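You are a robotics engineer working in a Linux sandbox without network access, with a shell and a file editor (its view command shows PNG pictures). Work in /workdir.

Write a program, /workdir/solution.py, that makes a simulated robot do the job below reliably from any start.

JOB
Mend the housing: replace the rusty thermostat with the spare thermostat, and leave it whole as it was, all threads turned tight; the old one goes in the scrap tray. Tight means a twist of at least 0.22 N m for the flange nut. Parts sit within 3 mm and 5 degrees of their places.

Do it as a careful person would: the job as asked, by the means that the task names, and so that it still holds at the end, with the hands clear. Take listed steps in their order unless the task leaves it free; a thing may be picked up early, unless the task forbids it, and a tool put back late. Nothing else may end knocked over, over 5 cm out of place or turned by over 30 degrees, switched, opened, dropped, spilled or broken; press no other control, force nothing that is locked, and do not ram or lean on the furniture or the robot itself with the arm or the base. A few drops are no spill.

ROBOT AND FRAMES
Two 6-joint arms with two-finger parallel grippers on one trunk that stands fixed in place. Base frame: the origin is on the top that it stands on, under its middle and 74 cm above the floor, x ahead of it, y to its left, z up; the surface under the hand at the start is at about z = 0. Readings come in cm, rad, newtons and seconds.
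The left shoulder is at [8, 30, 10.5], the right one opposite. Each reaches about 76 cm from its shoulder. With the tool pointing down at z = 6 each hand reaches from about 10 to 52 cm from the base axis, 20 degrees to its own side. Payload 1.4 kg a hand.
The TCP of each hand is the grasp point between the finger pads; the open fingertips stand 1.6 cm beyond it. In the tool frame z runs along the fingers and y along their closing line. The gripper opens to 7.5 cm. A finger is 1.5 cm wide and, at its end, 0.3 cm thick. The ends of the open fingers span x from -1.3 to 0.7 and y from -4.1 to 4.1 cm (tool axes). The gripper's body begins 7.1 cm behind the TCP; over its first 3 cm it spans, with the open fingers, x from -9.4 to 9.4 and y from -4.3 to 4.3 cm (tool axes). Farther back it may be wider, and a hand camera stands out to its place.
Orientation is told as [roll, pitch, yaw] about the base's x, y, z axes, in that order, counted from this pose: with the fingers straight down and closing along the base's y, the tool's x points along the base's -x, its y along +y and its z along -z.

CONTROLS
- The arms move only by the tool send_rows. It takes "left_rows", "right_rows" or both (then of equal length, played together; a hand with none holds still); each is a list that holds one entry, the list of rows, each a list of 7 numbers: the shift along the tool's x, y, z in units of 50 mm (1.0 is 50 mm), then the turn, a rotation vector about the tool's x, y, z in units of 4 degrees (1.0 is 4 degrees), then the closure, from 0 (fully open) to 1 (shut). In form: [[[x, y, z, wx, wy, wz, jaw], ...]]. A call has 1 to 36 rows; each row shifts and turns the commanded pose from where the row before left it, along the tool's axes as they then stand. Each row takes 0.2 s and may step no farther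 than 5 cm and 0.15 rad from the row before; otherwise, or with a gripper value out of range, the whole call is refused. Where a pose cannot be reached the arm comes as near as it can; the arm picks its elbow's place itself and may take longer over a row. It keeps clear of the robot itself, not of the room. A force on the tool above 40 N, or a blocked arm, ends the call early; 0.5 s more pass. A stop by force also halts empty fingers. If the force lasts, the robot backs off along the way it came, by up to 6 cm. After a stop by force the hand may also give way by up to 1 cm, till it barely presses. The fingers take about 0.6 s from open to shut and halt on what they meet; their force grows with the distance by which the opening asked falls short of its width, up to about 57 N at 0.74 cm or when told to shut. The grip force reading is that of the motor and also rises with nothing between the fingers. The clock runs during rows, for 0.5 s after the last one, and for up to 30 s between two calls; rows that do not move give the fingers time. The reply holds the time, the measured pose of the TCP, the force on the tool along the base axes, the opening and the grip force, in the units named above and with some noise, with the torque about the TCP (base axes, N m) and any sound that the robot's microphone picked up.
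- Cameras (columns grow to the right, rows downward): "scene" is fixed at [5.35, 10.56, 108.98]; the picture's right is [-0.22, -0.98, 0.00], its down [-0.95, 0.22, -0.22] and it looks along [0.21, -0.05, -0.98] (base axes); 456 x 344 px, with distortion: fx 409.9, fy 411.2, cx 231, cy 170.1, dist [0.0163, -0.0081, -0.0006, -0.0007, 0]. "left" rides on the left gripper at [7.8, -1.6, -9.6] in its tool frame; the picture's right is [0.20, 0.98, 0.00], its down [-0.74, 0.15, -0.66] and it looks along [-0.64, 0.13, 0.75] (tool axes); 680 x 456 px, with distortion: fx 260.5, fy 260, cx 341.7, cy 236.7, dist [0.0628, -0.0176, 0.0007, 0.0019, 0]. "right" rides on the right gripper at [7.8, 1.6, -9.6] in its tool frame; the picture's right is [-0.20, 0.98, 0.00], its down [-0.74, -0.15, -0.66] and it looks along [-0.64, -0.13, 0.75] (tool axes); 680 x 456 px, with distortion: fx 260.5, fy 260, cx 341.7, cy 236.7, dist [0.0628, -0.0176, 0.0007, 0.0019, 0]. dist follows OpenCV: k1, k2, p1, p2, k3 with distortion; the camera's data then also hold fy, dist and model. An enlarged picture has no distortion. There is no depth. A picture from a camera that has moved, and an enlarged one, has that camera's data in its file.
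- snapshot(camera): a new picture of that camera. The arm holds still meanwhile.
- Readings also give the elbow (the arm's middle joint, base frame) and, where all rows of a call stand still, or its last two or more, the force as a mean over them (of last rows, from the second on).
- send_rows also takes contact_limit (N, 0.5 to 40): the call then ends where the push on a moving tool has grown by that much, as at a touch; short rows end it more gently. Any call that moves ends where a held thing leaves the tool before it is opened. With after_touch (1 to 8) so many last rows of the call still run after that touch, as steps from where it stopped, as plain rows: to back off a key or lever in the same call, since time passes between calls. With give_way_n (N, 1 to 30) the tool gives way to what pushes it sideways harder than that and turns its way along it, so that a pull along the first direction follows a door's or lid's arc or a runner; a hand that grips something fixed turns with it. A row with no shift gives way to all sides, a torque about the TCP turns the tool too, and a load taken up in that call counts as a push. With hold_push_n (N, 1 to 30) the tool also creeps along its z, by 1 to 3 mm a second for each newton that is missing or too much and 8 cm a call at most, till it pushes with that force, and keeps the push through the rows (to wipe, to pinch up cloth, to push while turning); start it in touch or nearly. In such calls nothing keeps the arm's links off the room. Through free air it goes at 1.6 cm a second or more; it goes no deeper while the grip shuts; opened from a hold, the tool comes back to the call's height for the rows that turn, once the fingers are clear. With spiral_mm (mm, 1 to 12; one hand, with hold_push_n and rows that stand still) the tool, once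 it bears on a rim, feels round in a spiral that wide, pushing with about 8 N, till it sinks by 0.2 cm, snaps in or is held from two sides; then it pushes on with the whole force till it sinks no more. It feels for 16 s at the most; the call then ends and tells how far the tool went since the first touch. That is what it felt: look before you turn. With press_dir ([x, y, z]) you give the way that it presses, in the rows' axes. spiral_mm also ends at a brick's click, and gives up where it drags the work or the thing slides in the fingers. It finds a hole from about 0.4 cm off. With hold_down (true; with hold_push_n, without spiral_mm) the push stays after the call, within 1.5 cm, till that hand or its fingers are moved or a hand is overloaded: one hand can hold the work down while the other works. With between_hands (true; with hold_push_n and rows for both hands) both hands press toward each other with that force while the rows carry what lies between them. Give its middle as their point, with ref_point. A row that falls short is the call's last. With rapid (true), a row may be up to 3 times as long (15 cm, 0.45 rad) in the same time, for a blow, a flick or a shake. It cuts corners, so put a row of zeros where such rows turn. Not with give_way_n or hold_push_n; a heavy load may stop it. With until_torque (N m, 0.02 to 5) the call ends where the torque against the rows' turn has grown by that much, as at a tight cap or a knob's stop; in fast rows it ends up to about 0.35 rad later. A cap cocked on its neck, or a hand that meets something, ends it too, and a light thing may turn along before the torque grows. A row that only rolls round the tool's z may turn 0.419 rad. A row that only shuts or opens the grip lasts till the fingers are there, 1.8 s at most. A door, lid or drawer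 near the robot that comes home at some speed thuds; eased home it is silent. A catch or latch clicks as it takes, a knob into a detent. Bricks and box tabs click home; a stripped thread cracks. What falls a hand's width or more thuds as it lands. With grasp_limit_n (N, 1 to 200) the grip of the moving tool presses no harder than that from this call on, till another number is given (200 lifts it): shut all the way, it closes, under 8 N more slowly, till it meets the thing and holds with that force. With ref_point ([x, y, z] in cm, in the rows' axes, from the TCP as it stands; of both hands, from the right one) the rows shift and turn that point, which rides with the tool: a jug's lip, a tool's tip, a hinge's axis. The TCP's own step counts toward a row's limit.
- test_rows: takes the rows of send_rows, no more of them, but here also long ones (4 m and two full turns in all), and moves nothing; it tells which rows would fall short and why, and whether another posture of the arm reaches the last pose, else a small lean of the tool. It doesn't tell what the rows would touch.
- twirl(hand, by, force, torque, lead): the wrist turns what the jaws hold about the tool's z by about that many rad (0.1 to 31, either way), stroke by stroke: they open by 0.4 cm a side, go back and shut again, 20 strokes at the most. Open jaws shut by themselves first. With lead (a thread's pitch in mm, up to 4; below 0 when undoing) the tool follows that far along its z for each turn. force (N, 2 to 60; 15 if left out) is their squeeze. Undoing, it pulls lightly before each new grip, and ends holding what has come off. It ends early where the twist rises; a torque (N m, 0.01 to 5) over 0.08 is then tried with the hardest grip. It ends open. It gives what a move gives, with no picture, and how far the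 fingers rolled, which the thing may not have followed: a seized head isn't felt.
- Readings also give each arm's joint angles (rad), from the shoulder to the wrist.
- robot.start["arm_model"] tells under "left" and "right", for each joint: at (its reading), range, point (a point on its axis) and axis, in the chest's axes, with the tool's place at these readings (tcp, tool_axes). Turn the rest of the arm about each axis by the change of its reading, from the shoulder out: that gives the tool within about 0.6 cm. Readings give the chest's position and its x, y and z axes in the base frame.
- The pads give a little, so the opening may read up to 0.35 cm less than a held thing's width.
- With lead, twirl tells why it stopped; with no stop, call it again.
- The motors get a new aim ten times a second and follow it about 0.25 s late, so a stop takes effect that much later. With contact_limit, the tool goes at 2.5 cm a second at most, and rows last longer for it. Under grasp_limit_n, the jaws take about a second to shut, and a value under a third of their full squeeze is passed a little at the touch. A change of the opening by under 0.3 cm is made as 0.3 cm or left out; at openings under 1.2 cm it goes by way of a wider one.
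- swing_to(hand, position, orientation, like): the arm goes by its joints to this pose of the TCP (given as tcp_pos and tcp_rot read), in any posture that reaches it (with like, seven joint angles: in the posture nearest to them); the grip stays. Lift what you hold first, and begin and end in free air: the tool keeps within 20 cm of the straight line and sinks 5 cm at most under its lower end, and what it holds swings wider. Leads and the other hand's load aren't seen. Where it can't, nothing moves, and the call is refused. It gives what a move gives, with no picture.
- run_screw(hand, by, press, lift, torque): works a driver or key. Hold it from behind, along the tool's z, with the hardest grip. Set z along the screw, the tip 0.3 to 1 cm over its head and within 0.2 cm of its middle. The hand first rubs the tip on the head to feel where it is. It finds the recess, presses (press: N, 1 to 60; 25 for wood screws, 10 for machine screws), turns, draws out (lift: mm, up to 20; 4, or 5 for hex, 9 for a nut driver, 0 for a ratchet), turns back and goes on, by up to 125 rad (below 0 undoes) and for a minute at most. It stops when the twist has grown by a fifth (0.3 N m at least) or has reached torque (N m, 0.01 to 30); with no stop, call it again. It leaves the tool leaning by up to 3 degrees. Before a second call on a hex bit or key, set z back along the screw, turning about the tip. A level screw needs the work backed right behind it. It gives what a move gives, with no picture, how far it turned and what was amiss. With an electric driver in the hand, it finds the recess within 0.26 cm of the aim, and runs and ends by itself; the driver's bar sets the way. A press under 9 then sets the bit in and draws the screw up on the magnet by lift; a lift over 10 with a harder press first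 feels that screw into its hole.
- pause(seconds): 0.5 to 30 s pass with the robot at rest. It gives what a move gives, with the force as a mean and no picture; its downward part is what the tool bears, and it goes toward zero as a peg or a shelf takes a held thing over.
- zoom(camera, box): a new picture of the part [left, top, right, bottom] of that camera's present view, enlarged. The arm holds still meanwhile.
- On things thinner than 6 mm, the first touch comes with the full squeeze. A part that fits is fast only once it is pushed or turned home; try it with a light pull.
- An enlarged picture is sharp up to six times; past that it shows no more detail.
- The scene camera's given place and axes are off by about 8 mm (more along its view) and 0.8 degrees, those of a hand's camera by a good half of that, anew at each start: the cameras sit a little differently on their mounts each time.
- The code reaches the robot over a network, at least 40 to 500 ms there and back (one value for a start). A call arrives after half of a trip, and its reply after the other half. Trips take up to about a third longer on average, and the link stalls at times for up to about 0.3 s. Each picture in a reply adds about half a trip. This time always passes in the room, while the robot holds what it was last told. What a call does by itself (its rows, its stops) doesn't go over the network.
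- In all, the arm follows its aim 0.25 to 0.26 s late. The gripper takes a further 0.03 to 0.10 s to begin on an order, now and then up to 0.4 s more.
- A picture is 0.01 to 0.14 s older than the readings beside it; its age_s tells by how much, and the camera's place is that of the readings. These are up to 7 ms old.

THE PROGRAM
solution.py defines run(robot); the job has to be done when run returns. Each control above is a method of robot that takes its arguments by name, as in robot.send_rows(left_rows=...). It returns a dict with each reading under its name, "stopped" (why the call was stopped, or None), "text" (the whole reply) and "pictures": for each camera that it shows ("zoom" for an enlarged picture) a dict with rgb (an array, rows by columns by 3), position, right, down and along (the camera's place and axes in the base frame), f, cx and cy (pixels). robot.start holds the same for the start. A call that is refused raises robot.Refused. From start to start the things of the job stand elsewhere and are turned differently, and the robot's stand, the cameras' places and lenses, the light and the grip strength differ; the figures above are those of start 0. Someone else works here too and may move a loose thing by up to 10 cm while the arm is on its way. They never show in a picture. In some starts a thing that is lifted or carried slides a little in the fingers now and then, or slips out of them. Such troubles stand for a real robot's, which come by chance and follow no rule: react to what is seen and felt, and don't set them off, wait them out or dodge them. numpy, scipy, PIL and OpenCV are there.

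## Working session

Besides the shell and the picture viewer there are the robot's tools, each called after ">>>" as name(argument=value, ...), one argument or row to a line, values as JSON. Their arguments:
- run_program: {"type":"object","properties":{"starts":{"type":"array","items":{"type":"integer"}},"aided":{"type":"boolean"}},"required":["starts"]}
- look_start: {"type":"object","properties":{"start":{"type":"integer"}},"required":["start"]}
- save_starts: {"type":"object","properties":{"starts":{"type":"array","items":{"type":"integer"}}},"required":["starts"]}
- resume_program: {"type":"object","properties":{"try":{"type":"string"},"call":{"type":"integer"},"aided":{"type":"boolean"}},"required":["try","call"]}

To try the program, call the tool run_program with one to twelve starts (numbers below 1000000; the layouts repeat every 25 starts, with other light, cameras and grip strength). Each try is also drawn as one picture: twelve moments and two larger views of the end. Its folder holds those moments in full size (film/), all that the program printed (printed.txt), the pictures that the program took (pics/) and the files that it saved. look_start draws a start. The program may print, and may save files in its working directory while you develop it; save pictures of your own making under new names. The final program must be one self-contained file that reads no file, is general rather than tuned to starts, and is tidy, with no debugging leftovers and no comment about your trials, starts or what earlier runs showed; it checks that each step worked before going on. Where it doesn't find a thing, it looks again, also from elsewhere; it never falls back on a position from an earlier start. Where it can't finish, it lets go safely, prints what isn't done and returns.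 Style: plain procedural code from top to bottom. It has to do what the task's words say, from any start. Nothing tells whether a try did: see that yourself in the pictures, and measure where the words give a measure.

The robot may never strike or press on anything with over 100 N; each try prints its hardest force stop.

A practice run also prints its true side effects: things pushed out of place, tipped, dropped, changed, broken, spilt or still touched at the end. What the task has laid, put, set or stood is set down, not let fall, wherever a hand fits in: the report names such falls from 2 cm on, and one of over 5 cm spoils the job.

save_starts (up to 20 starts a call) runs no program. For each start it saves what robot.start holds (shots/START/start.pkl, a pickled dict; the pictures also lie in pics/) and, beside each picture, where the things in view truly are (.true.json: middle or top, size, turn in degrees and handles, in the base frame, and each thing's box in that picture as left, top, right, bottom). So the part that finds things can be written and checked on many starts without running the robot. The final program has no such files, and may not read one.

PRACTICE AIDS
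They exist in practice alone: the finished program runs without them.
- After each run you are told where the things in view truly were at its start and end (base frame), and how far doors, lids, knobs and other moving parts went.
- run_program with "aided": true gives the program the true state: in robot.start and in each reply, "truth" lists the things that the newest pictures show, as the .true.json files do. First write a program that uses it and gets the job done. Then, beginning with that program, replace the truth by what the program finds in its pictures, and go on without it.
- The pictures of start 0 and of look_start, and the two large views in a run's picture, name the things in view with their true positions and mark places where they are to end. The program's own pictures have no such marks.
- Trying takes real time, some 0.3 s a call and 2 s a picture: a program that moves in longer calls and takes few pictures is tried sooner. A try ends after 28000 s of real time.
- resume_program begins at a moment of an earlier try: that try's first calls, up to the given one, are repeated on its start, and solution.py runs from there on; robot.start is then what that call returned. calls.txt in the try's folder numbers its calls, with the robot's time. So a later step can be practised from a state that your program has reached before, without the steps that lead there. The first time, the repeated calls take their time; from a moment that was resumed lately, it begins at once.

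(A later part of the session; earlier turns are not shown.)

```bash
cd /workdir && cat src/d_arm.py
```

```text
# ---------------------------------------------------------------- the arms and their errors

JOINTS = [0, 1, 3, 4, 5, 6]
FULL_WIDTH = 7.5
LEAST_BEND = np.radians(22)     # an arm is never stretched straighter than this
PLAY = np.radians(.14)      # slack of the shoulder's upright joint, to either side
LAG = np.radians([.22, .2, .18, .18, .15, .18])     # how far friction and slack hold each joint back
# Doubt about the terms of a hand's error: joint offsets, slack, tool, base, and what comes and goes.
PASSING_DOUBT = np.radians([.08, .04, .05, .15, .1, .07])
ERROR_DOUBT = np.r_[np.radians([.8, 1, 1, 1.7, 1.7, 3.2, .05]), spread(.15, .15, .15, .3, .3, .3),
                    spread(1.5, 1.5, .3, .5, .5, 3), PASSING_DOUBT]

link = {}       # the robot, and the hand that is at work
hands = {}      # name: what is known of that hand
things = {}     # name: model, pose, and what carries it


class Trouble(Exception):
    """A step can't be done."""


class Mishap(Trouble):
    """A step went wrong and may be tried again."""


def shoulder(hand):
    return apply(hand['chest'], hand['points'][0])


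def forward(hand, q):
    """The tool's pose at these joint angles, and its Jacobian."""
    pose, points, axes = hand['chest'], [], []
    for axis, point, angle in zip(hand['axes'], hand['points'], q - hand['zero']):
        points.append(apply(pose, point))
        axes.append(pose[:3, :3] @ axis)
        turn = cv2.Rodrigues(axis * angle)[0]
        pose = pose @ frame(point - turn @ point, turn)
    pose = pose @ hand['tool']
    return pose, np.vstack([np.cross(axes, pose[:3, 3] - points).T, np.transpose(axes)])


def gap_between(pose, target):
    """The shift and turn from one pose to another, along the base's axes."""
    return np.r_[target[:3, 3] - pose[:3, 3], cv2.Rodrigues(target[:3, :3] @ pose[:3, :3].T)[0][:, 0]]


def shifted(pose, gap):
    return frame(pose[:3, 3] + gap[:3], cv2.Rodrigues(gap[3:])[0] @ pose[:3, :3])


def joints_for(hand, target, q=None):
    """Joint angles for this pose of the tool, whether or not they lie within the joints' ranges."""
    if q is None:
        azimuth = heading(target[:3, 3] - shoulder(hand))
        swing, roll = np.radians([azimuth, wrap(heading(-target[:3, 0]) - azimuth)]) * np.sign(hand['axes'][[0, 5], 2])
        q = np.r_[swing, 0, 1.7, 1.3, 1.57, roll]
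    scale = np.array([1, 1, 1, 20, 20, 20])
    for _ in range(25):
        pose, jacobian = forward(hand, q)
        gap, jacobian = gap_between(pose, target) * scale, jacobian * scale[:, None]
        if norm(gap) < .003:
            return q
        step = np.linalg.solve(jacobian.T @ jacobian + .1 * np.eye(6), jacobian.T @ gap)
        q = q + step * min(1, .4 / np.abs(step).max())
    return np.full(6, 9.)


def joint_margin(hand, q):
    return float(np.degrees(np.minimum(q - hand['ranges'][:, 0], hand['ranges'][:, 1] - q).min()))


def error_terms(hand, q, slack=0.):
    """How each term of the error model shifts and turns the tool."""
    pose, jacobian = forward(hand, q)
    base = np.eye(6)
    base[:3, 3:] = np.cross(np.eye(3), pose[:3, 3] - shoulder(hand)).T
    return np.hstack([jacobian, jacobian[:, :1] * slack, np.kron(np.eye(2), pose[:3, :3]), base, jacobian])


def reading_for(hand, target):
    """The reading at which the tool truly has this pose, and the joint angles there."""
    read, q = shifted(target, gap_between(hand['pose'], hand['read'])), None
    for _ in range(2):
        q = joints_for(hand, read, q)
        error = error_terms(hand, q) @ hand['error']
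        read = frame(target[:3, 3] - error[:3], cv2.Rodrigues(-error[3:])[0] @ target[:3, :3])
    return read, q


def set_reading(hand, read, q=None):
    """Take in the tool's read pose and work out its true one."""
    q = hand['q'] if q is None else q
    exact = joints_for(hand, read, q)
    q = exact if np.abs(exact - q).max() < .5 else q
    hand['slack'] = float(np.clip(hand['slack'] + (q[0] - hand['q'][0]) / PLAY, -1, 1))
    hand['travel'] += norm(q - hand['q'])
    hand.update(read=read, q=q, pose=shifted(read, error_terms(hand, q, hand['slack']) @ hand['error']))


def age_error(hand):
    """Forget the passing part of the error, the more the farther the arm has moved."""
    keep = np.r_[np.ones(len(ERROR_DOUBT) - 6), np.full(6, .9 * np.exp(-hand['travel'] / .5))]
    hand['error'] = hand['error'] * keep
    hand['doubt'] = hand['doubt'] * np.outer(keep, keep) + np.diag((1 - keep ** 2) * ERROR_DOUBT ** 2)
    hand['travel'] = 0.
    set_reading(hand, hand['read'])


def learn_error(hand, true):
    """Update the error model with a measured pose of the tool (a Kalman step)."""
    terms = error_terms(hand, hand['q'], hand['slack'])
    gain = hand['doubt'] @ terms.T @ inv(terms @ hand['doubt'] @ terms.T
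                                         + np.diag(spread(.01, .01, .01, .07, .07, .07) ** 2))
    hand['error'] = hand['error'] + gain @ (gap_between(hand['read'], true) - terms @ hand['error'])
    hand['doubt'] = hand['doubt'] - gain @ terms @ hand['doubt']
    set_reading(hand, hand['read'])


def pose_doubt(hand):
    """Standard deviations of the tool's true pose, along its own axes."""
    terms = np.kron(np.eye(2), hand['pose'][:3, :3].T) @ error_terms(hand, hand['q'])
    return np.sqrt(np.diag(terms @ hand['doubt'] @ terms.T))


def read_pose(reply, name):
    return frame(reply[name + '_tcp_pos'], Rotation.from_euler('xyz', reply[name + '_tcp_rot']).as_matrix() @ TOOL_DOWN)


def new_hand(name, start):
    model, lens = start['arm_model'][name], start['pictures'][name]
    axes, points, zero, ranges = (np.array(model[key], float)[JOINTS] for key in ('axis', 'point', 'at', 'range'))
    upper_arm, forearm = np.diff(points[1:4], axis=0)
    ranges[2, 0] = zero[2] - np.arccos(upper_arm @ forearm / norm(upper_arm) / norm(forearm)) + LEAST_BEND
    mount = inv(read_pose(start, name)) @ camera_pose(lens)
    error = np.zeros(len(ERROR_DOUBT))
    error[6] = -PLAY
    return dict(name=name, chest=frame(start['chest position'], np.transpose(start['chest axes'])),
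                axes=axes / norm(axes, axis=1)[:, None], points=points, zero=zero, ranges=ranges,
                tool=frame(model['tcp'], Rotation.from_matrix(np.transpose(model['tool_axes'])).as_matrix()),
                q=zero, error=error, doubt=np.diag(ERROR_DOUBT ** 2), slack=0., travel=0.,
                lens=lens, given_mount=mount, mount=mount, jaw=0., aim=read_pose(start, name),
                drag=np.zeros(6), sag=np.zeros(6))


def take_in(reply):
    for name, hand in hands.items():
        set_reading(hand, read_pose(reply, name), np.array(reply[name + '_joint angles'])[JOINTS])
        hand.update(width=reply[name + '_width'], force=np.array(reply[name + '_contact_force']),
                    torque=np.array(reply[name + '_torque']))
    return reply


def pose_of(name):
    """The pose of a hand or a thing; what is held or stacked moves with its carrier."""
    if name in hands:
        return hands[name]['pose']
    return EYE if name is None else pose_of(things[name]['on']) @ things[name]['pose']


def placed(name):
    """Whether it is known where a thing is."""
    return name not in things or not things[name]['lost'] and placed(things[name]['on'])


def put(name, pose, on=None):
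    """Note a thing's pose in the base frame, and what carries it."""
    things[name].update(pose=inv(pose_of(on)) @ pose, on=on, lost=False)


def height_of(name):
    return pose_of(name)[2, 3]


def heights_of(name, pose):
    """The heights of a thing's lowest and highest points at this pose."""
    heights = apply(pose, things[name]['points'])[:, 2]
    return heights.min(), heights.max()


def tool_pose(place, yaw, tilt=0., toward=0.):
    """The tool pointing down, its camera opposite the heading yaw, leaning by tilt toward a heading."""
    lean = cv2.Rodrigues(np.cross(level(toward), UP) * np.radians(tilt))[0]
    return frame(place, lean @ frame(yaw=yaw)[:3, :3] @ TOOL_DOWN)


def raised(pose, height):
    return frame((0, 0, height)) @ pose


def miss(pose, target):
    """How far apart two poses of the tool are; a degree counts as 0.6 mm."""
    gap = gap_between(pose, target)
    return norm(gap[:3]) + 3.5 * norm(gap[3:])


# ---------------------------------------------------------------- moving

def send(hand, rows, **options):
    """Play rows and keep track of the commanded pose; tell whether they ran without the stop that was asked for."""
    for first in range(0, len(rows), 36):
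        chunk = np.array(rows[first:first + 36], float)
        reply = take_in(link['robot'].send_rows(**{hand['name'] + '_rows': [chunk.tolist()]}, **options))
        hand['jaw'] = chunk[-1, 6]
        for row in chunk:
            hand['aim'] = hand['aim'] @ twist(np.r_[row[:3] * 5, np.radians(row[3:6] * 4)])
        if reply['stopped']:
            hand['aim'] = hand['read']
            if 'until_torque' not in options:
                raise Mishap(f"the {hand['name']} hand was stopped: {reply['stopped']}")
            return False
    return True


def rows_between(pose, target, jaw):
    """Rows that lead straight from one commanded pose to another."""
    shift, rotation = np.split(untwist(inv(pose) @ target), 2)
    count = int(max(1, np.ceil(norm(shift) / 3), np.ceil(norm(rotation) / .147)))
    return [[*(cv2.Rodrigues(-rotation * k / count)[0] @ shift / count / 5), *np.degrees(rotation / count) / 4, jaw]
            for k in range(count)]


def jaw_rows(width):
    return [[0, 0, 0, 0, 0, 0, 1 - width / FULL_WIDTH]]


def set_jaws(hand, width, force=200):
    send(hand, jaw_rows(width) * (1 if width else 2), grasp_limit_n=force)


def true_joints(hand):
    return hand['q'] + np.r_[hand['error'][6] * hand['slack'], np.zeros(5)]


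def aim_for(hand, pose, before):
    """What to command for a true pose, aiming off for friction and sag, and the joint angles there."""
    read, q = reading_for(hand, pose)
    if joint_margin(hand, q) < -18:
        raise Mishap(f"the {hand['name']} hand can't reach that far")
    hand['drag'] = np.where(np.abs(q - before) > 7e-4, np.sign(q - before) * LAG, hand['drag'])
    return shifted(read, forward(hand, q)[1] @ (hand['drag'] + hand['sag'])), q


def follow(hand, path, width=None, **options):
    """Go through these true poses; first set the jaws, if a width is given."""
    rows = [] if width is None else jaw_rows(width)
    jaw, aim, q = rows[0][6] if rows else hand['jaw'], hand['aim'], true_joints(hand)
    for pose in path:
        ahead, q = aim_for(hand, pose, q)
        rows += rows_between(aim, ahead, jaw)
        aim = ahead
    return send(hand, rows, **options)


def step_to(hand, pose):
    """Go to a near pose by the joints. Rows add up small errors in the commanded pose; this clears them."""
    aim, q = aim_for(hand, pose, true_joints(hand))
    if joint_margin(hand, joints_for(hand, aim, q)) < 1:
        return follow(hand, line(hand['pose'], pose, 1.))
    try:
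        reply = take_in(link['robot'].swing_to(
            hand=hand['name'], position=aim[:3, 3].tolist(), like=np.insert(q, 2, 0).tolist(),
            orientation=Rotation.from_matrix(aim[:3, :3] @ TOOL_DOWN).as_euler('xyz').tolist()))
    except link['robot'].Refused:
        return follow(hand, line(hand['pose'], pose, 1.))
    hand['aim'] = hand['read'] if reply['stopped'] else aim
    if reply['stopped']:
        raise Mishap(f"the {hand['name']} hand was stopped: {reply['stopped']}")


def note_sag(hand, target, share=1.):
    """In free air, what the joints fall short by is added to their aims, up to a bound."""
    short = reading_for(hand, target)[1] - true_joints(hand)
    hand['sag'] = np.clip(hand['sag'] + share * np.clip(short, -.012, .012), -.025, .025)


def line(pose, target, step):
    gap = gap_between(pose, target)
    count = int(max(1, np.ceil(norm(gap[:3]) / step), np.ceil(norm(gap[3:]) / .13)))
    return [shifted(pose, gap * k / count) for k in range(1, count + 1)]


def trim(hand, target, within):
    """Correct the hand's pose in free air until it is within so much of the target."""
    sag = hand['sag']
    for _ in range(6):
        if miss(hand['pose'], target) < within:
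            break
        note_sag(hand, target, .7)
        step_to(hand, target)
    if miss(hand['pose'], target) > within + .15:       # something is in the way
        hand['sag'] = sag


def move(hand, target, within=.3, step=1.):
    """Go straight to a nearby pose."""
    follow(hand, line(hand['pose'], target, step))
    trim(hand, target, within)


# ---------------------------------------------------------------- finding a way

POST = lathe([(3.5, z) for z in range(0, 60, 2)], sides=12)
COLUMN = lathe([(5.5, z) for z in range(-10, 16, 2)], sides=16)     # round each shoulder
BODY = [solid(block(-9.4, 9.4, -4.3, 4.3, -11.5, -7.1), 'dark'),
        solid(block(-9.4, 2, -7.5, 7.5, -20, -8.5), 'dark')]


def reach_to_spare(hand, pose):
    """How many degrees the joints have left at this pose; below zero it is out of reach."""
    return joint_margin(hand, reading_for(hand, pose)[1])


def load_of(hand):
    return next((name for name, thing in things.items() if thing['on'] == hand['name']), None)


def obstacles(*skip):
    """Points on all that stands in the hands' way."""
    return np.vstack([POST] + [COLUMN + shoulder(hand) for hand in hands.values()]
                     + [apply(pose_of(name), thing['points']) for name, thing in things.items()
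                        if placed(name) and thing['on'] not in hands and name not in skip])


def room(solids, pose, points):
    """The gap between these solids at this pose and the nearest of the points."""
    local = apply(inv(pose), points)
    gap = 6.
    for body in solids:
        near = local[norm(local - body['middle'], axis=1) < body['radius'] + gap]
        if len(near):
            gap = min(gap, (near @ body['planes'][:, :3].T + body['planes'][:, 3]).max(1).min())
    return gap


def aloft(hand, pose, height):
    """The pose raised to a height, leaning outward as far as the wrist needs."""
    place = np.r_[pose[:2, 3], max(height, pose[2, 3])]
    outward = np.cross(level(heading(place - shoulder(hand))), UP)
    for tilt in np.radians(np.arange(0, 50, 4)):
        leaning = frame(place, cv2.Rodrigues(outward * tilt)[0] @ pose[:3, :3])
        if reach_to_spare(hand, leaning) > 1:
            return leaning
    return frame(place, pose[:3, :3])


def route(hand, target, height):
    """Up, across at this height and down again, in short steps of the joints; None if out of reach."""
    poses = [aloft(hand, hand['pose'], z) for z in np.arange(height, hand['pose'][2, 3], -3)[::-1]]
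    poses += [aloft(hand, target, z) for z in np.arange(height, target[2, 3], -3)]
    corners = [true_joints(hand)] + [reading_for(hand, pose)[1] for pose in poses + [target]]
    if min(joint_margin(hand, q) for q in corners[1:]) < -1:
        return None
    path = []
    for a, b in zip(corners, corners[1:]):
        gap = gap_between(forward(hand, a)[0], forward(hand, b)[0])
        count = int(max(1, np.ceil(norm(gap[:3]) / 2.4), np.ceil(max(norm(gap[3:]), np.abs(b - a).max()) / .125)))
        for q in np.linspace(a, b, count + 1)[1:]:
            path.append(shifted(forward(hand, q)[0], error_terms(hand, q) @ hand['error']))
    return path[:-1] + [target]


def clear_way(hand, target):
    """The lowest way to a pose that keeps the gripper and its load clear of everything."""
    load, solids, points = load_of(hand), BODY + finger_model(hand['width']), obstacles()
    if load:
        solids = solids + [solid(apply(things[load]['pose'], things[load]['points']), None)]
    corners = np.vstack([body['points'] for body in solids])
    best, way = -np.inf, None
    for height in range(0, 28, 2):
        path = route(hand, target, height)
        if path is None:
            continue
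        poses = [hand['pose']] + [step for a, b in zip([hand['pose']] + path, path) for step in line(a, b, 1.3)]
        gaps = np.array([[room(solids, pose, points), apply(pose, corners)[:, 2].min() - CLUTTER_HEIGHT]
                         for pose in poses])
        places = np.array([pose[:2, 3] for pose in poses])
        near_ends = [gaps[k] - .3 + norm(places - places[k], axis=1)[:, None] * [.3, 1.5] for k in (0, -1)]
        margin = (gaps - np.minimum(np.min(near_ends, 0), 1.5)).min()
        if margin > best:
            best, way = margin, path
        if best > 0:
            break
    if best < -1:
        raise Mishap(f"the {hand['name']} hand has no clear way")
    return way


def round_shoulder(hand, bearing, distance, height, yaw):
    """A pose of the hand at this bearing and distance from its shoulder."""
    return aloft(hand, tool_pose(shoulder(hand) * [1, 1, 0] + distance * level(bearing), yaw), height)


def go_home(hand):
    outward = 20 * np.sign(shoulder(hand)[1])
    follow(hand, clear_way(hand, round_shoulder(hand, outward, 22, 16.5, outward)))


def travel(hand, target, within=.3):
    """Go to a pose, once the other hand is out of the way."""
    if link['working'] not in (None, hand['name']):
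        go_home(hands[link['working']])
    link['working'] = hand['name']
    follow(hand, clear_way(hand, target))
    step_to(hand, target)
    trim(hand, target, within)
```

```bash
cd /workdir && cat src/e_see.py src/h_nut.py
```

```text
# ---------------------------------------------------------------- looking

def enlarge(hand, box):
    view = link['robot'].zoom(camera=hand['name'], box=[float(b) for b in box])['pictures']['zoom']
    set_reading(hand, camera_pose(view) @ inv(hand['given_mount']))
    return view


def look(hand, centre, radius):
    """An enlarged picture of what lies within radius of this point."""
    lens = hand['lens']
    size = np.array(lens['rgb'].shape[1::-1])
    point = apply(inv(hand['pose'] @ hand['mount']), centre)
    half = np.minimum(lens['f'] * radius / max(point[2], 3) * size / size[1], size / 2)
    middle = np.clip(project(lens, point), half, size - half)
    return enlarge(hand, [*(middle - half), *(middle + half)])


def gripper(hand):
    return [(PALM, hand['pose']), (finger_model(hand['width']), hand['pose'])]


def hiding(names):
    """The grippers and all known things but these, as models with their poses."""
    return ([part for hand in hands.values() for part in gripper(hand)]
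            + [(things[name]['model'], pose_of(name)) for name in things if placed(name) and name not in names])


def shot(hand, view, names, origin, base=EYE):
    """What fit needs of one picture: these things as a group with that origin, in the frame base."""
    return (view, inv(base) @ hand['pose'] @ hand['mount'],
            [(things[name]['model'], inv(origin) @ pose_of(name)) for name in names],
            [(model, inv(base) @ pose) for model, pose in hiding(names)])


def calibrate_camera(hand):
    """Find where the camera truly sits from the outlines of the fingers."""
    pivot, shots = frame(hand['given_mount'][:3, 3]), []
    for width, box in ((1.5, (240, 150, 440, 284)), (4.1, (240, 150, 440, 284)), (FULL_WIDTH, (130, 150, 570, 445))):
        set_jaws(hand, width)
        shots.append((enlarge(hand, box), hand['given_mount'],
                      [(finger_model(hand['width']), inv(pivot))], [(PALM, EYE)]))
    pose, match = fit(shots, pivot, spread(.35, .35, .35, .3, .3, .3))
    hand['mount'] = pivot @ inv(pose) @ hand['given_mount']
    return match > .5


def stack():
    """The housing and the parts on it that can't turn."""
    return ['housing'] + [n for n in ('gasket', 'elbow') if things[n]['on'] == 'housing']


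def in_view(hand, point):
    seen = apply(inv(hand['pose'] @ hand['mount']), point)
    size = np.array(hand['lens']['rgb'].shape[1::-1])
    return seen[2] > 3 and (np.abs(project(hand['lens'], seen) / size - .5) < .47).all()


def locate_hand(hand):
    """Measure the hand's true pose against the housing; tell whether that worked."""
    centre = apply(pose_of('housing'), (0, 0, 4))
    if not in_view(hand, centre):
        return False
    view = look(hand, centre, 10)
    age_error(hand)
    least = spread(.15, .15, .15, .5, .5, .5)
    sigma = np.maximum(1.5 * pose_doubt(hand), least)
    pose, found = EYE, False
    for names in [stack()] + [['housing']] * (len(stack()) > 1):    # the parts on it help, but they have some play
        fitted, match = fit([shot(hand, view, names, hand['pose'], hand['pose'])], pose, sigma,
                            100 if sigma[:3].max() > .3 else 25)
        if match > .5:
            pose, found, sigma = fitted, True, least
    if found:
        learn_error(hand, hand['pose'] @ inv(pose))
    return found


def fit_thing(hand, view, name, pose, sigma, axes=None, starts=60):
    """Fit a thing, beginning at a pose; sigma is the doubt about its middle, along its own axes or the given ones."""
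    local = inv(pose) @ frame(apply(pose, things[name]['middle']), pose[:3, :3] if axes is None else axes)
    found, match = fit([shot(hand, view, [name], pose_of(name) @ local)], pose @ local, sigma, starts)
    return found @ inv(local), match


def measure(hand, name, sigma, axes=None):
    """Measure a thing where it is thought to be; tell whether it is there."""
    thing, before = things[name], pose_of(name)
    view = look(hand, apply(before, thing['middle']), thing['radius'] + 1 + 2 * sigma[:2].max())
    pose, match = fit_thing(hand, view, name, before, sigma, axes)
    if match < thing['match']:
        return False
    turn = yaw_of(inv(before) @ pose)
    put(name, pose @ frame(yaw=wrap(turn, thing['period']) - turn), thing['on'])
    return True


# ---------------------------------------------------------------- the nuts

NUT_OPEN = 2.           # the jaws' opening between two strokes
PITCH = .125
NUT_FREE = STUD_TOP - .27       # an undone nut rests on the stud's tip at this height
NUT_GRIP = frame((.2, 0, .27 + TIP), TOOL_DOWN)
TIGHT = .34             # N m as read: the 0.22 that the job asks for, the wrist's friction, and a margin


def stud(name, height, yaw=0.):
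    """The pose of a nut on its stud; yaw is counted in the base frame."""
    return frame(apply(pose_of('housing'), (0, things[name]['side'] * STUD_Y, height)), yaw=yaw)


def choose_strokes(name):
    """Note the hand, and the sixth of a turn through which it has most room to work this nut."""
    solids, points, options = BODY + finger_model(NUT_OPEN), obstacles(*NUTS), []
    points = points[(points[:, 2] > NUT_SEAT + .2) & (norm(points[:, :2] - stud(name, 0)[:2, 3], axis=1) > .6)]
    outward = yaw_of(pose_of('housing')) + 90 * things[name]['side']
    for hand in hands.values():
        for first in outward + np.arange(-94, 35, 2):
            spare = min(reach_to_spare(hand, stud(name, z, yaw) @ NUT_GRIP)
                        for z in (NUT_SEAT, NUT_FREE + 1.2) for yaw in (first, first + 60))
            if spare > 2:
                gaps = [room(solids, stud(name, NUT_SEAT, yaw) @ NUT_GRIP, points) for yaw in first + np.arange(0, 61, 10)]
                merit = np.minimum(gaps, .6).mean() + .05 * min(spare, 4) - abs(first + 30 - outward) / 1000
                options.append((merit, hand['name'], first))
    if not options:
        raise Trouble(f'neither hand reaches the {name}')
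    things[name].update(hand=hands[max(options)[1]], first=max(options)[2])


def hand_yaw(hand, name):
    """The yaw of the hand that works this nut, in the range of its strokes."""
    middle = things[name]['first'] + 30
    return middle + wrap(heading(-hand['pose'][:3, 0]) - middle)


def arc(hand, name, end, step=7.6, push=0.):
    """Poses that turn the hand round the nut's axis to this yaw, in steps of about so many degrees."""
    begin = hand_yaw(hand, name)
    yaws = np.linspace(begin, end, max(1, int(round(abs(end - begin) / step))) + 1)[1:]
    return [stud(name, height_of(name) - push, yaw) @ NUT_GRIP for yaw in yaws]


def go_round(hand, name, yaw):
    """Open the jaws and go round the nut to this yaw."""
    path = arc(hand, name, yaw)
    follow(hand, path, NUT_OPEN)
    step_to(hand, path[-1])
    note_sag(hand, path[-1], .3)
    trim(hand, path[-1], .2)
    if miss(hand['pose'], path[-1]) > .45:
        raise Mishap(f"the fingers don't get round the {name}")


def measure_nut(hand, name):
    locate_hand(hand)
    if not any(measure(hand, name, spread(aside, aside, rise, 1, 1, 15)) for aside, rise in ((.05, .1), (.15, .3))):
        lose(name, "isn't on its stud")


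def view_nut(hand, name):
    """Measure the hand and the nut, from the end of the stroke where the pipe hides least of it."""
    go_round(hand, name, things[name]['first'] + 60 * (things[name]['side'] < 0))
    measure_nut(hand, name)


def over_nut(name, height):
    """The hand's pose for gripping the nut if it were at this height, turned where the fingers have room."""
    return stud(name, height, things[name]['first'] + 30 - 15 * things[name]['side']) @ NUT_GRIP


def inspect_nut(name):
    """Measure a nut from above, without touching anything; give its yaw."""
    hand = things[name]['hand']
    ready_jaws(hand, things[name]['opening'])
    travel(hand, aloft(hand, over_nut(name, NUT_FREE + 2), 0))
    measure_nut(hand, name)
    return yaw_of(pose_of(name))


def reach_nut(hand, name):
    """Bring the open fingers down round a nut that is on its stud."""
    inspect_nut(name)
    move(hand, over_nut(name, NUT_FREE + .9), .1, .4)
    move(hand, over_nut(name, height_of(name)), .35, .4)
    if hand['pose'][2, 3] > over_nut(name, height_of(name))[2, 3] + .35:
        raise Mishap(f"the fingers don't get round the {name}")


def turn_nut(hand, name, end, step=7.6, push=0., **options):
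    """Grip the nut and turn it until the hand has this yaw; tell whether it got there without a stop."""
    begin = hand_yaw(hand, name)
    done = follow(hand, arc(hand, name, end, step, push), 0, **options)
    yaw = hand_yaw(hand, name)
    put(name, stud(name, min(height_of(name) + PITCH * (yaw - begin) / 360, NUT_FREE), yaw), 'housing')
    if hand['width'] < 1:
        raise Mishap(f"the fingers don't have the {name}")
    return done


def stroke(hand, name, way, **options):
    """Go back with open jaws to a pair of flats, and turn the nut: way is 1 to undo it, -1 to do it up."""
    end = things[name]['first'] + 30 + 30 * way
    go_round(hand, name, end - way * ((way * (end - yaw_of(pose_of(name))) - 5) % 60 + 5))
    return turn_nut(hand, name, end, **options)


def lifts_off(hand, name):
    """Pull lightly on the gripped nut; if it comes, the hand holds it from now on."""
    gripping = hand['pose']
    follow(hand, line(gripping, raised(gripping, .8), .2))
    if hand['pose'][2, 3] - gripping[2, 3] > .4:
        put(name, hand['pose'] @ inv(NUT_GRIP), hand['name'])
        return True
    follow(hand, [gripping])
    return False


def undo_nut(name):
    """Unscrew a nut, lift it off and park it on the bench."""
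    find(name)
    if things[name]['on'] == 'housing':
        choose_strokes(name)
        hand = things[name]['hand']
        reach_nut(hand, name)
        for count in range(1, 80):
            stroke(hand, name, 1)
            if height_of(name) > NUT_FREE - .04 and lifts_off(hand, name):
                break
            if count % 6 == 1:
                view_nut(hand, name)
        else:
            raise Trouble(f"the {name} doesn't come off")
    bring(name, bench_goals)


def stud_goal(name):
    return [(0, stud(name, NUT_FREE, things[name]['first'] + 60))]


def start_thread(hand, name, goal):
    """Set the held nut on its stud and turn it until a pull no longer lifts it."""
    for _ in range(4):
        insert(hand, name, goal)
        if not workable(hand, name, goal, inv(things[name]['pose'])):
            raise Mishap(f'the {name} has slid in the fingers')
        set_jaws(hand, 0)
        put(name, pose_of(name), 'housing')
        turn_nut(hand, name, things[name]['first'], 4, .3)
        for _ in range(3):
            stroke(hand, name, -1, push=.3)
        if not lifts_off(hand, name):
            return
    raise Mishap(f"the {name} doesn't take the thread")


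def twist_at_rest(hand):
    """The mean of several readings of the twist against doing the nut up."""
    return np.mean([take_in(link['robot'].pause(seconds=.5))[hand['name'] + '_torque'][2] for _ in range(5)])


def wind_up(hand, name):
    """Twist the gripped nut harder by small steps; tell whether it resists with the wanted twist."""
    flats = hand['width']
    for yaw in np.arange(hand_yaw(hand, name) - 1.5, things[name]['first'] - 3, -1.5):
        turn_nut(hand, name, yaw)
        pried = hand['width'] - flats       # the nut's corners pry the jaws open as they begin to slip
        if (hand['torque'][2] > TIGHT - .04 or pried > .06) and twist_at_rest(hand) > TIGHT - .04 * (pried > .06):
            return True
        if pried > .1:
            break
    return False


def tighten(hand, name):
    """Do the nut up, slowly near its seat, until it is tight."""
    for count in range(1, 80):
        near, loose = height_of(name) < NUT_SEAT + .18, height_of(name) > NUT_FREE - .12
        stopped = not stroke(hand, name, -1, step=2.5 if near else 7.6, push=.3 * loose, until_torque=.15)
        if stopped and wind_up(hand, name):
            break
        if stopped or count % 6 == 0:
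            view_nut(hand, name)
    else:
        raise Trouble(f"the {name} doesn't come tight")
    gripped = hand_yaw(hand, name)
    set_jaws(hand, NUT_OPEN)
    withdraw(hand, 2.4)
    things[name]['tight at'] = inspect_nut(name)
    if wrap(things[name]['tight at'] - gripped, 60) > 7:
        raise Mishap(f'the {name} has turned back')
    if height_of(name) > NUT_SEAT + .25:
        raise Trouble(f'the {name} binds above its seat')


def refit_nut(name):
    """Put a nut back on its stud, unless it is there, and tighten it."""
    hand = things[name]['hand']
    find(name)
    if things[name]['on'] == 'housing':
        reach_nut(hand, name)
    else:
        bring(name, stud_goal, 'housing', start_thread)
    tighten(hand, name)


def secure_nuts():
    """Work on one nut may nudge the elbow, which turns the other back: tighten anew until neither has moved."""
    for _ in range(6):
        moved = next((name for name in NUTS if things[name]['lost']
                      or wrap(inspect_nut(name) - things[name]['tight at'], 60) > 1.5), None)
        if moved is None:
            return
        persist(refit_nut, moved)
    raise Trouble("the nuts don't stay tight")
```

```bash
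cd /workdir && cat src/a_geo.py src/b_models.py src/c_fit.py
```

```text
"""Replace the thermostat of a bolted housing with two arms and their hand cameras.

Lengths are in cm. Poses are 4 x 4 matrices. Things are found by fitting the edges of
simple solid models to pictures; the housing serves as the landmark from which the
true pose of each hand is measured.
"""
import cv2
import numpy as np
from scipy.spatial import ConvexHull
from scipy.spatial.transform import Rotation

inv = np.linalg.inv
norm = np.linalg.norm
EYE = np.eye(4)
UP = np.array([0., 0., 1.])
TOOL_DOWN = np.diag([-1., 1., -1.])


# ---------------------------------------------------------------- poses

def frame(place=(0, 0, 0), axes=None, yaw=0.):
    pose = np.eye(4)
    pose[:3, :3] = Rotation.from_euler('z', yaw, degrees=True).as_matrix() if axes is None else axes
    pose[:3, 3] = place
    return pose


def twist(x):
    return frame(x[:3], Rotation.from_rotvec(x[3:]).as_matrix())


def untwist(pose):
    return np.r_[pose[:3, 3], Rotation.from_matrix(pose[:3, :3]).as_rotvec()]


def apply(pose, points):
    return np.asarray(points, float) @ pose[:3, :3].T + pose[:3, 3]


def spread(x, y, z, rx, ry, rz):
    """Standard deviations of a pose, given in cm and degrees."""
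    return np.maximum(np.r_[x, y, z, np.radians([rx, ry, rz])], 1e-4)


def wrap(angle, period=360.):
    return (angle + period / 2) % period - period / 2


def heading(vector):
    return float(np.degrees(np.arctan2(vector[1], vector[0])))


def level(angle):
    """The level unit vector with this heading."""
    return np.array([np.cos(np.radians(angle)), np.sin(np.radians(angle)), 0.])


def yaw_of(pose):
    return heading(pose[:3, 0])


def tilt_of(pose):
    return float(np.degrees(np.arccos(np.clip(pose[2, 2], -1, 1))))


# ---------------------------------------------------------------- solids

def lathe(profile, x=0., y=0., sides=32, phase=0.):
    a = np.radians(phase) + np.arange(sides) * 2 * np.pi / sides
    return np.vstack([np.c_[x + r * np.cos(a), y + r * np.sin(a), np.full(sides, z)] for r, z in profile])


def prism(polygon, z0, z1):
    return np.array([[x, y, z] for z in (z0, z1) for x, y in polygon], float)


def block(x0, x1, y0, y1, z0, z1):
    return prism([(x0, y0), (x1, y0), (x1, y1), (x0, y1)], z0, z1)


def hoop(x, z, lean, radius):
    """A circle round (x, 0, z) whose axis leans from z toward x."""
    axes = Rotation.from_euler('y', lean, degrees=True).as_matrix()
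    return apply(frame((x, 0, z), axes), lathe([(radius, 0)], sides=24))


def solid(points, colour, show='all'):
    """A convex solid. show: 'all' edges, its 'outline' only, or 'none' (it only hides others)."""
    hull = ConvexHull(points)
    planes = hull.equations
    edges = np.array([[*np.delete(hull.simplices[i], k), i, j]
                      for i, others in enumerate(hull.neighbors) for k, j in enumerate(others)
                      if j > i and planes[i, :3] @ planes[j, :3] < 1 - 1e-6])
    faces = planes[edges[:, 2:]]
    middle = (points.max(0) + points.min(0)) / 2
    return dict(points=points, edges=edges[:, :2], faces=faces, colour=colour, show=show,
                sharp=((faces[:, 0, :3] * faces[:, 1, :3]).sum(1) < .88) & (show == 'all'),
                planes=np.unique(planes.round(6), axis=0), middle=middle,
                radius=norm(points - middle, axis=1).max() + .1)


def circle(radius, z, facing=1):
    """A round edge that hides nothing, such as the rim of a hole, seen from above (1) or below (-1)."""
    index = np.arange(32)
    return dict(points=lathe([(radius, z + .01 * facing)]), edges=np.c_[index, np.roll(index, 1)],
                faces=np.tile([0, 0, facing, -z * facing], (32, 2, 1)), sharp=np.ones(32, bool),
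                show='all', planes=None, colour=None)


def entry(body, origin, rays, grow=0.):
    """At which multiple of each ray it enters the solid; infinite where it misses."""
    depth = np.full(len(rays), np.inf)
    to = body['middle'] - origin
    near = np.flatnonzero(to @ to - (rays @ to) ** 2 / (rays * rays).sum(1) < body['radius'] ** 2)
    if len(near):
        normals = body['planes'][:, :3]
        slope = rays[near] @ normals.T
        slope[np.abs(slope) < 1e-9] = 1e-9
        t = -(normals @ origin + body['planes'][:, 3] - grow) / slope
        first, last = np.where(slope < 0, t, -np.inf).max(1), np.where(slope > 0, t, np.inf).min(1)
        depth[near] = np.where((first < last) & (last > 0), first, np.inf)
    return depth


# ---------------------------------------------------------------- the things of the job

STUD_Y = 4.3            # the two studs, either side of the housing's axis
DECK_Z = 6.6            # top of the housing
STUD_TOP = 8.9
GASKET_THICK = .3
FLANGE_THICK = .9
NUT_SEAT = DECK_Z + GASKET_THICK + FLANGE_THICK
THERMOSTAT_SEAT = 3.47
REST_TOP = 1.2
TRAY_FLOOR = .4
CLUTTER_HEIGHT = 3.8    # the holder and the tools on the bench are lower
NUTS = ('right nut', 'left nut')
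TIP = 1.6               # fingertips beyond the TCP


def flange(thick, colour):
    """The lozenge shape that gasket and elbow share."""
    bodies = [solid(lathe([(3.4, 0), (3.4, thick)]), colour)]
    for side in (1, -1):
        web = [(x * s, y * side) for x, y in ((2.27, 2.43), (1.06, 4.6)) for s in (1, -1)]
        bodies.append(solid(lathe([(1.25, 0), (1.25, thick)], 0, side * STUD_Y, 24), colour))
        bodies.append(solid(prism(web, 0, thick), colour))
    return bodies


def housing_model():
    bodies = [solid(block(-5.98, 5.98, -7.99, 7.99, 0, .76), 'blue'),
              solid(lathe([(3.4, .7), (3.4, DECK_Z)]), 'dark', 'outline'),
              solid(np.vstack([hoop(x, 3.2, 90, 1.3) for x in (3, 7.5)]), 'dark')]
    for x, y, phase in ((4.8, 6.8, 22), (4.8, -6.8, 56), (-4.8, 6.8, 4), (-4.8, -6.8, 38)):
        bodies.append(solid(lathe([(.73, .8), (.73, 1.28)], x, y, 6, phase), 'steel'))
    for side in (1, -1):
        ear = [(x * s, y * side) for x, y in ((2.27, 2.43), (.85, 5.0), (.01, 5.4)) for s in (1, -1)]
        bodies.append(solid(prism(ear, .7, DECK_Z), 'dark', 'none'))
        bodies.append(solid(lathe([(.39, DECK_Z), (.39, 8.65), (.3, STUD_TOP)], 0, side * STUD_Y, 20), 'steel'))
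    return bodies


def elbow_model():
    bodies = flange(FLANGE_THICK, 'steel')
    bodies.append(solid(lathe([(2.7, .8), (2.7, 2.6), (2.5, 3.3), (1.7, 4.0)]), 'steel'))
    path = [(0, 3.8, 0), (0, 4.07, 0), (.11, 4.59, 24), (.43, 5.02, 48), (.89, 5.29, 72.5), (5.09, 6.61, 72.5)]
    for a, b in zip(path, path[1:]):
        bodies.append(solid(np.vstack([hoop(*a, 1.5), hoop(*b, 1.5)]), 'steel', 'outline'))
    bodies.append(solid(np.vstack([hoop(4.71, 6.49, 72.5, 1.66), hoop(*path[-1], 1.66)]), 'steel'))
    return bodies


def thermostat_model(metal, boss):
    """It stands on its foot; the bridge that it is held by runs along x."""
    return [solid(lathe([(1.73, 3), (1.5, 3.29)]), boss, 'none'), circle(1.76, 3), circle(1.51, 3.29),
            solid(np.vstack([block(-2.07, 2.07, -.5, .5, 3.03, 3.04), block(-.91, .91, -.5, .5, 4.86, 4.87)]), metal),
            solid(lathe([(.31, 4.87), (.31, 4.97)], sides=16), boss, 'outline'),
            solid(lathe([(2.7, 2.85), (2.7, 3)]), metal, 'outline'),
            solid(lathe([(1.3, 0), (1.3, 3)]), metal, 'none'),
            solid(lathe([(1.58, .61), (1.58, .76)]), metal, 'outline')]


def surface_points(model):
    """Points about half a centimetre apart on the edges of a model."""
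    points = np.vstack([np.linspace(a, b, int(norm(b - a) / .5) + 2) for body in model
                        for a, b in body['points'][body['edges']]])
    return points[np.unique((points / .3).round(), axis=0, return_index=True)[1]]


def finger_model(width):
    tip = [(.7, 0, TIP), (.7, .266, TIP), (-.563, .2, TIP), (-.563, 0, TIP)]
    knee = [(.66, 0, -1.155), (.7, .744, -1.155), (-2.655, .5, -1.155), (-2.655, 0, -1.155)]
    root = [(.66, .3, -5.4), (.737, 2.475, -5.4), (-6.99, 2.116, -5.4), (-6.99, .407, -5.4)]
    return [solid((np.array(piece) + [0, width / 2 + .02, 0]) * [1, side, 1], 'dark', 'outline')
            for side in (1, -1) for piece in (tip + knee, knee + root)]


HOUSING = housing_model()
ELBOW = elbow_model()
GASKET = flange(GASKET_THICK, 'green') + [circle(2.4, GASKET_THICK)]
GASKET += [solid(block(x, x + 2.3, -1.085, 1.085, 0, GASKET_THICK), 'green') for x in (-5.4, 3.1)]
REST = [solid(block(-2.5, 2.5, y, y + 1, 0, REST_TOP), 'wood') for y in (-3.4, 2.4)]
REST += [solid(block(-.8, .8, -2.4, 2.4, 0, .3), 'wood')]
TRAY = [solid(np.vstack([lathe([(.52, 0), (.6, 2.15)], x, y, 12) for x in (-5.89, 5.89) for y in (-4.4, 4.4)]),
              'red', 'outline')]
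NUT = [solid(lathe([(.85, 0), (.85, .15)], sides=24), 'brass'),
       solid(lathe([(.752, .1), (.752, .78)], sides=6), 'brass'), circle(.44, .78), circle(.49, 0, facing=-1)]
PALM = [solid(block(-9.4, 1.2, -7, 7, -9, TIP - 6.9), 'dark', 'none')]


# ---------------------------------------------------------------- fitting models to pictures

def camera_pose(picture):
    return frame(picture['position'], np.c_[picture['right'], picture['down'], picture['along']])


def project(view, points):
    return points[..., :2] / points[..., 2:] * view['f'] + [view['cx'], view['cy']]


def sample(image, pixels):
    shape = pixels.shape[:-1]
    flat = pixels.reshape(len(pixels), -1, 2).astype('f4')
    values = cv2.remap(image, flat, None, cv2.INTER_LINEAR, borderMode=cv2.BORDER_REPLICATE)
    return values.reshape(shape + image.shape[2:])


def edge_maps(view):
    """Colour gradients and, for eight edge directions, the nearest edge pixel."""
    if 'gradient' not in view:
        image = cv2.GaussianBlur(np.sqrt(view['rgb'].astype('f4') / 255), (0, 0), 1.)
        gx, gy = cv2.Sobel(image, -1, 1, 0) / 8, cv2.Sobel(image, -1, 0, 1) / 8
        floor = max(.006, 3.2 * float(np.median(np.abs(gx).max(2))))
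        edges = cv2.Canny((gx * 1e4).astype('i2'), (gy * 1e4).astype('i2'), floor * 1e4, floor * 1.6e4,
                          L2gradient=True) > 0
        angle = np.degrees(np.arctan2(2 * (gx * gy).sum(2), (gx * gx - gy * gy).sum(2))) / 2
        nearest = np.full((8, *edges.shape, 2), -1e3, 'f4')
        for k in range(8):
            chosen = edges & (np.abs(wrap(angle - 22.5 * k, 180)) < 19)
            if chosen.any():
                labels = cv2.distanceTransformWithLabels((~chosen).astype('u1'), cv2.DIST_L2, 3,
                                                         labelType=cv2.DIST_LABEL_PIXEL)[1]
                nearest[k] = np.argwhere(chosen)[:, ::-1][labels - 1]
        view.update(gradient=np.dstack([gx, gy]), nearest=nearest, floor=floor)
    return view


def outline(view, parts, others=(), gap=5.):
    """Points on the visible edges of the parts, and the edges' directions, in the camera's frame.

    parts and others are lists of (model, pose in the camera's frame); others only hide.
    """
    rows = [np.zeros((0, 8))]
    for i, (model, pose) in enumerate(parts):
        eye = np.r_[inv(pose)[:3, 3], 1]
        for j, body in enumerate(model):
            if body['show'] == 'none':
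                continue
            front = body['faces'] @ eye > 0
            ends = apply(pose, body['points'])[body['edges']]
            ends = ends[((front[:, 0] != front[:, 1]) | front[:, 0] & body['sharp']) & (ends[..., 2] > 1).all(1)]
            if len(ends):
                length = norm(np.diff(project(view, ends), axis=1)[:, 0], axis=1)
                total = np.cumsum(length)
                at = np.arange(gap / 2, total[-1], gap)
                k = np.searchsorted(total, at)
                along = ends[k, 1] - ends[k, 0]
                share = .03 + .94 * (total[k] - at) / length[k]
                rows.append(np.c_[ends[k, 0] + along * share[:, None], along, np.tile([i, j], (len(k), 1))])
    rows = np.vstack(rows)
    pixels = project(view, rows[:, :3])
    rows = rows[(pixels > 4).all(1) & (pixels < np.array(view['rgb'].shape[1::-1]) - 5).all(1)]
    for i, (model, pose) in enumerate([*parts, *others]):
        eye = inv(pose)[:3, 3]
        for j, body in enumerate(model):
            if body['planes'] is None:
                continue
            rays = rows[:, :3] @ pose[:3, :3]
            hidden = entry(body, eye, rays, -.004) < 1
            own = rows[:, 6] == i
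            close = np.flatnonzero(own & ~hidden & (norm(eye + rays - body['middle'], axis=1) < body['radius']))
            hidden[close] = (np.c_[eye + rays[close], np.ones(len(close))] @ body['planes'].T).max(1) < .004
            rows = rows[~hidden | own & (rows[:, 7] == j)]
    return rows[:, :3], rows[:, 3:6]


def edge_normals(view, points, directions):
    along = project(view, points + 1e-3 * directions) - project(view, points)
    return np.c_[-along[:, 1], along[:, 0]] / (norm(along, axis=1)[:, None] + 1e-12)


def edge_offsets(view, pixels, normals, reach):
    """How far along each normal the picture's edge lies, and how clear it is (0 to 1)."""
    steps = np.arange(-reach - .5, reach + .6, .5)
    tangents = np.c_[normals[:, 1], -normals[:, 0]]
    line = pixels[:, None] + normals[:, None] * steps[None, :, None]
    slope = np.mean([np.concatenate([sample(view['gradient'][..., c:c + 3], line + k * tangents[:, None])
                                     for c in (0, 3)], 2) for k in (-1.5, 0, 1.5)], 0)
    across, along = (norm(slope[..., :3] * d[:, None, :1] + slope[..., 3:] * d[:, None, 1:], axis=2)
                     for d in (normals, tangents))
    middle = across[:, 1:-1]
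    peak = (middle >= across[:, :-2]) & (middle > across[:, 2:]) & (middle > 2 * along[:, 1:-1])
    merit = (peak & (middle > view['floor'])) * np.minimum(middle, .05) ** .7
    merit = merit * np.exp(-1.6 * (steps[1:-1] / reach) ** 2)
    i, k = np.arange(len(pixels)), merit.argmax(1) + 1
    bend = np.minimum(across[i, k - 1] - 2 * across[i, k] + across[i, k + 1], -1e-9)
    offsets = steps[k] + np.clip(.25 * (across[i, k - 1] - across[i, k + 1]) / bend, -.5, .5)
    return offsets, (merit.max(1) > 0) * np.minimum(across[i, k] / .025, 1)


def edge_samples(shots, pose, count):
    """For each shot: its view, the camera from the group's frame, and edge points and normals."""
    found = []
    for view, camera, parts, others in shots:
        seen = inv(camera) @ pose
        points, directions = outline(edge_maps(view), [(m, seen @ p) for m, p in parts],
                                     [(m, inv(camera) @ p) for m, p in others], 4.)
        keep = np.linspace(0, len(points) - 1, min(len(points), count // len(shots))).astype(int)
        if len(keep):
            found.append((view, seen, apply(inv(seen), points[keep]),
                          edge_normals(view, points[keep], directions[keep])))
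    return found


def pixel_slopes(view, seen, moved, normals):
    """Pixels of group points, and how they shift along the normals with the group's twist."""
    points = apply(seen, moved)
    points[..., 2] = np.maximum(points[..., 2], 1)
    depth = points[..., 2:]
    away = -(normals * points[..., :2]).sum(-1, keepdims=True) / depth
    slope = np.concatenate([np.broadcast_to(normals, moved[..., :2].shape), away], -1) * view['f'] / depth
    slope = slope @ seen[:3, :3]
    return project(view, points), np.concatenate([slope, np.cross(moved, slope)], -1)


def search(shots, pose, sigma, starts):
    """Slide many random guesses onto the nearest edges; return the best few distinct twists."""
    samples = edge_samples(shots, pose, 260)
    count = sum(len(points) for _, _, points, _ in samples)
    if count < 12:
        return [np.zeros(6)]
    x = np.random.default_rng(0).normal(size=(starts, 6)) * sigma * np.linspace(0, 1.5, starts)[:, None] ** .5
    span = np.sqrt(np.mean(np.concatenate([
        ((pixel_slopes(view, seen, points, normals)[1] * sigma) ** 2).sum(1)
        for view, seen, points, normals in samples])))
    for reach in np.geomspace(np.clip(span / 2, 3, 25), 1.5, 14):
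        turns = Rotation.from_rotvec(x[:, 3:]).as_matrix()
        matrix, vector, merit = np.diag(sigma ** -2.)[None], -x / sigma ** 2, 0
        for view, seen, points, normals in samples:
            pixels, slopes = pixel_slopes(view, seen, points @ turns.transpose(0, 2, 1) + x[:, None, :3], normals)
            at = np.clip(pixels.round().astype(int), 0, np.array(view['rgb'].shape[1::-1]) - 1)
            bins = np.round(np.degrees(np.arctan2(normals[:, 1], normals[:, 0])) / 22.5).astype(int) % 8
            miss = view['nearest'][bins[None], at[..., 1], at[..., 0]] - pixels
            weight = 1 / (1 + (miss ** 2).sum(2) / reach ** 2 / 2) ** 2
            weighted = slopes.transpose(0, 2, 1) * (weight * 150 / count / reach ** 2)[:, None]
            matrix = matrix + weighted @ slopes
            vector = vector + (weighted @ (miss * normals).sum(2)[..., None])[..., 0]
            merit = merit + weight.sum(1) / count
        x = x + np.linalg.solve(matrix, vector[..., None])[..., 0]
    order = np.argsort(-merit + .003 * ((x / sigma) ** 2).sum(1))
    best = [order[0]]
    for k in order[1:]:
        if len(best) < 3 and merit[k] > .85 * merit[best[0]] and norm((x[best] - x[k]) / sigma, axis=1).min() > .5:
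            best.append(k)
    return x[best]


def refine(shots, pose, sigma, x):
    """Fit to a fraction of a pixel; return the twist and the share of the edges that match."""
    match = 0.
    for reach in (4., 2.5, 2.):
        samples = edge_samples(shots, pose @ twist(x), 1200)
        if sum(len(points) for _, _, points, _ in samples) < 12:
            return x, 0.
        slopes, offsets, clear = [], [], []
        for view, seen, points, normals in samples:
            pixels, slope = pixel_slopes(view, seen, points, normals)
            offset, weight = edge_offsets(view, pixels, normals, reach)
            slopes.append(slope), offsets.append(offset), clear.append(weight)
        slopes, offsets, clear = map(np.concatenate, (slopes, offsets, clear))
        step = np.zeros(6)
        for _ in range(4):
            miss = offsets - slopes @ step
            weighted = slopes.T * (clear / (1 + (3 * miss / reach) ** 2) * .3)
            step = np.linalg.solve(weighted @ slopes + np.diag(sigma ** -2.), weighted @ offsets - x / sigma ** 2)
        x = untwist(twist(x) @ twist(step))
        match = float(np.mean((clear > 0) * (.5 + .5 * clear) * np.exp(-(miss / 1.3) ** 2)))
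    return x, match


def fit(shots, pose, sigma, starts=60):
    """Fit the pose of a rigid group of parts, and tell how well it matches (0 to 1).

    Each shot is (view, camera pose, parts, others): the parts' poses are in the group's frame,
    all other poses in one common frame. sigma is the doubt about the pose in its own axes.
    """
    results = [refine(shots, pose, sigma, x) for x in search(shots, pose, sigma, starts)]
    x, match = max(results, key=lambda r: r[1] - .002 * ((r[0] / sigma) ** 2).sum())
    return pose @ twist(x), match
```

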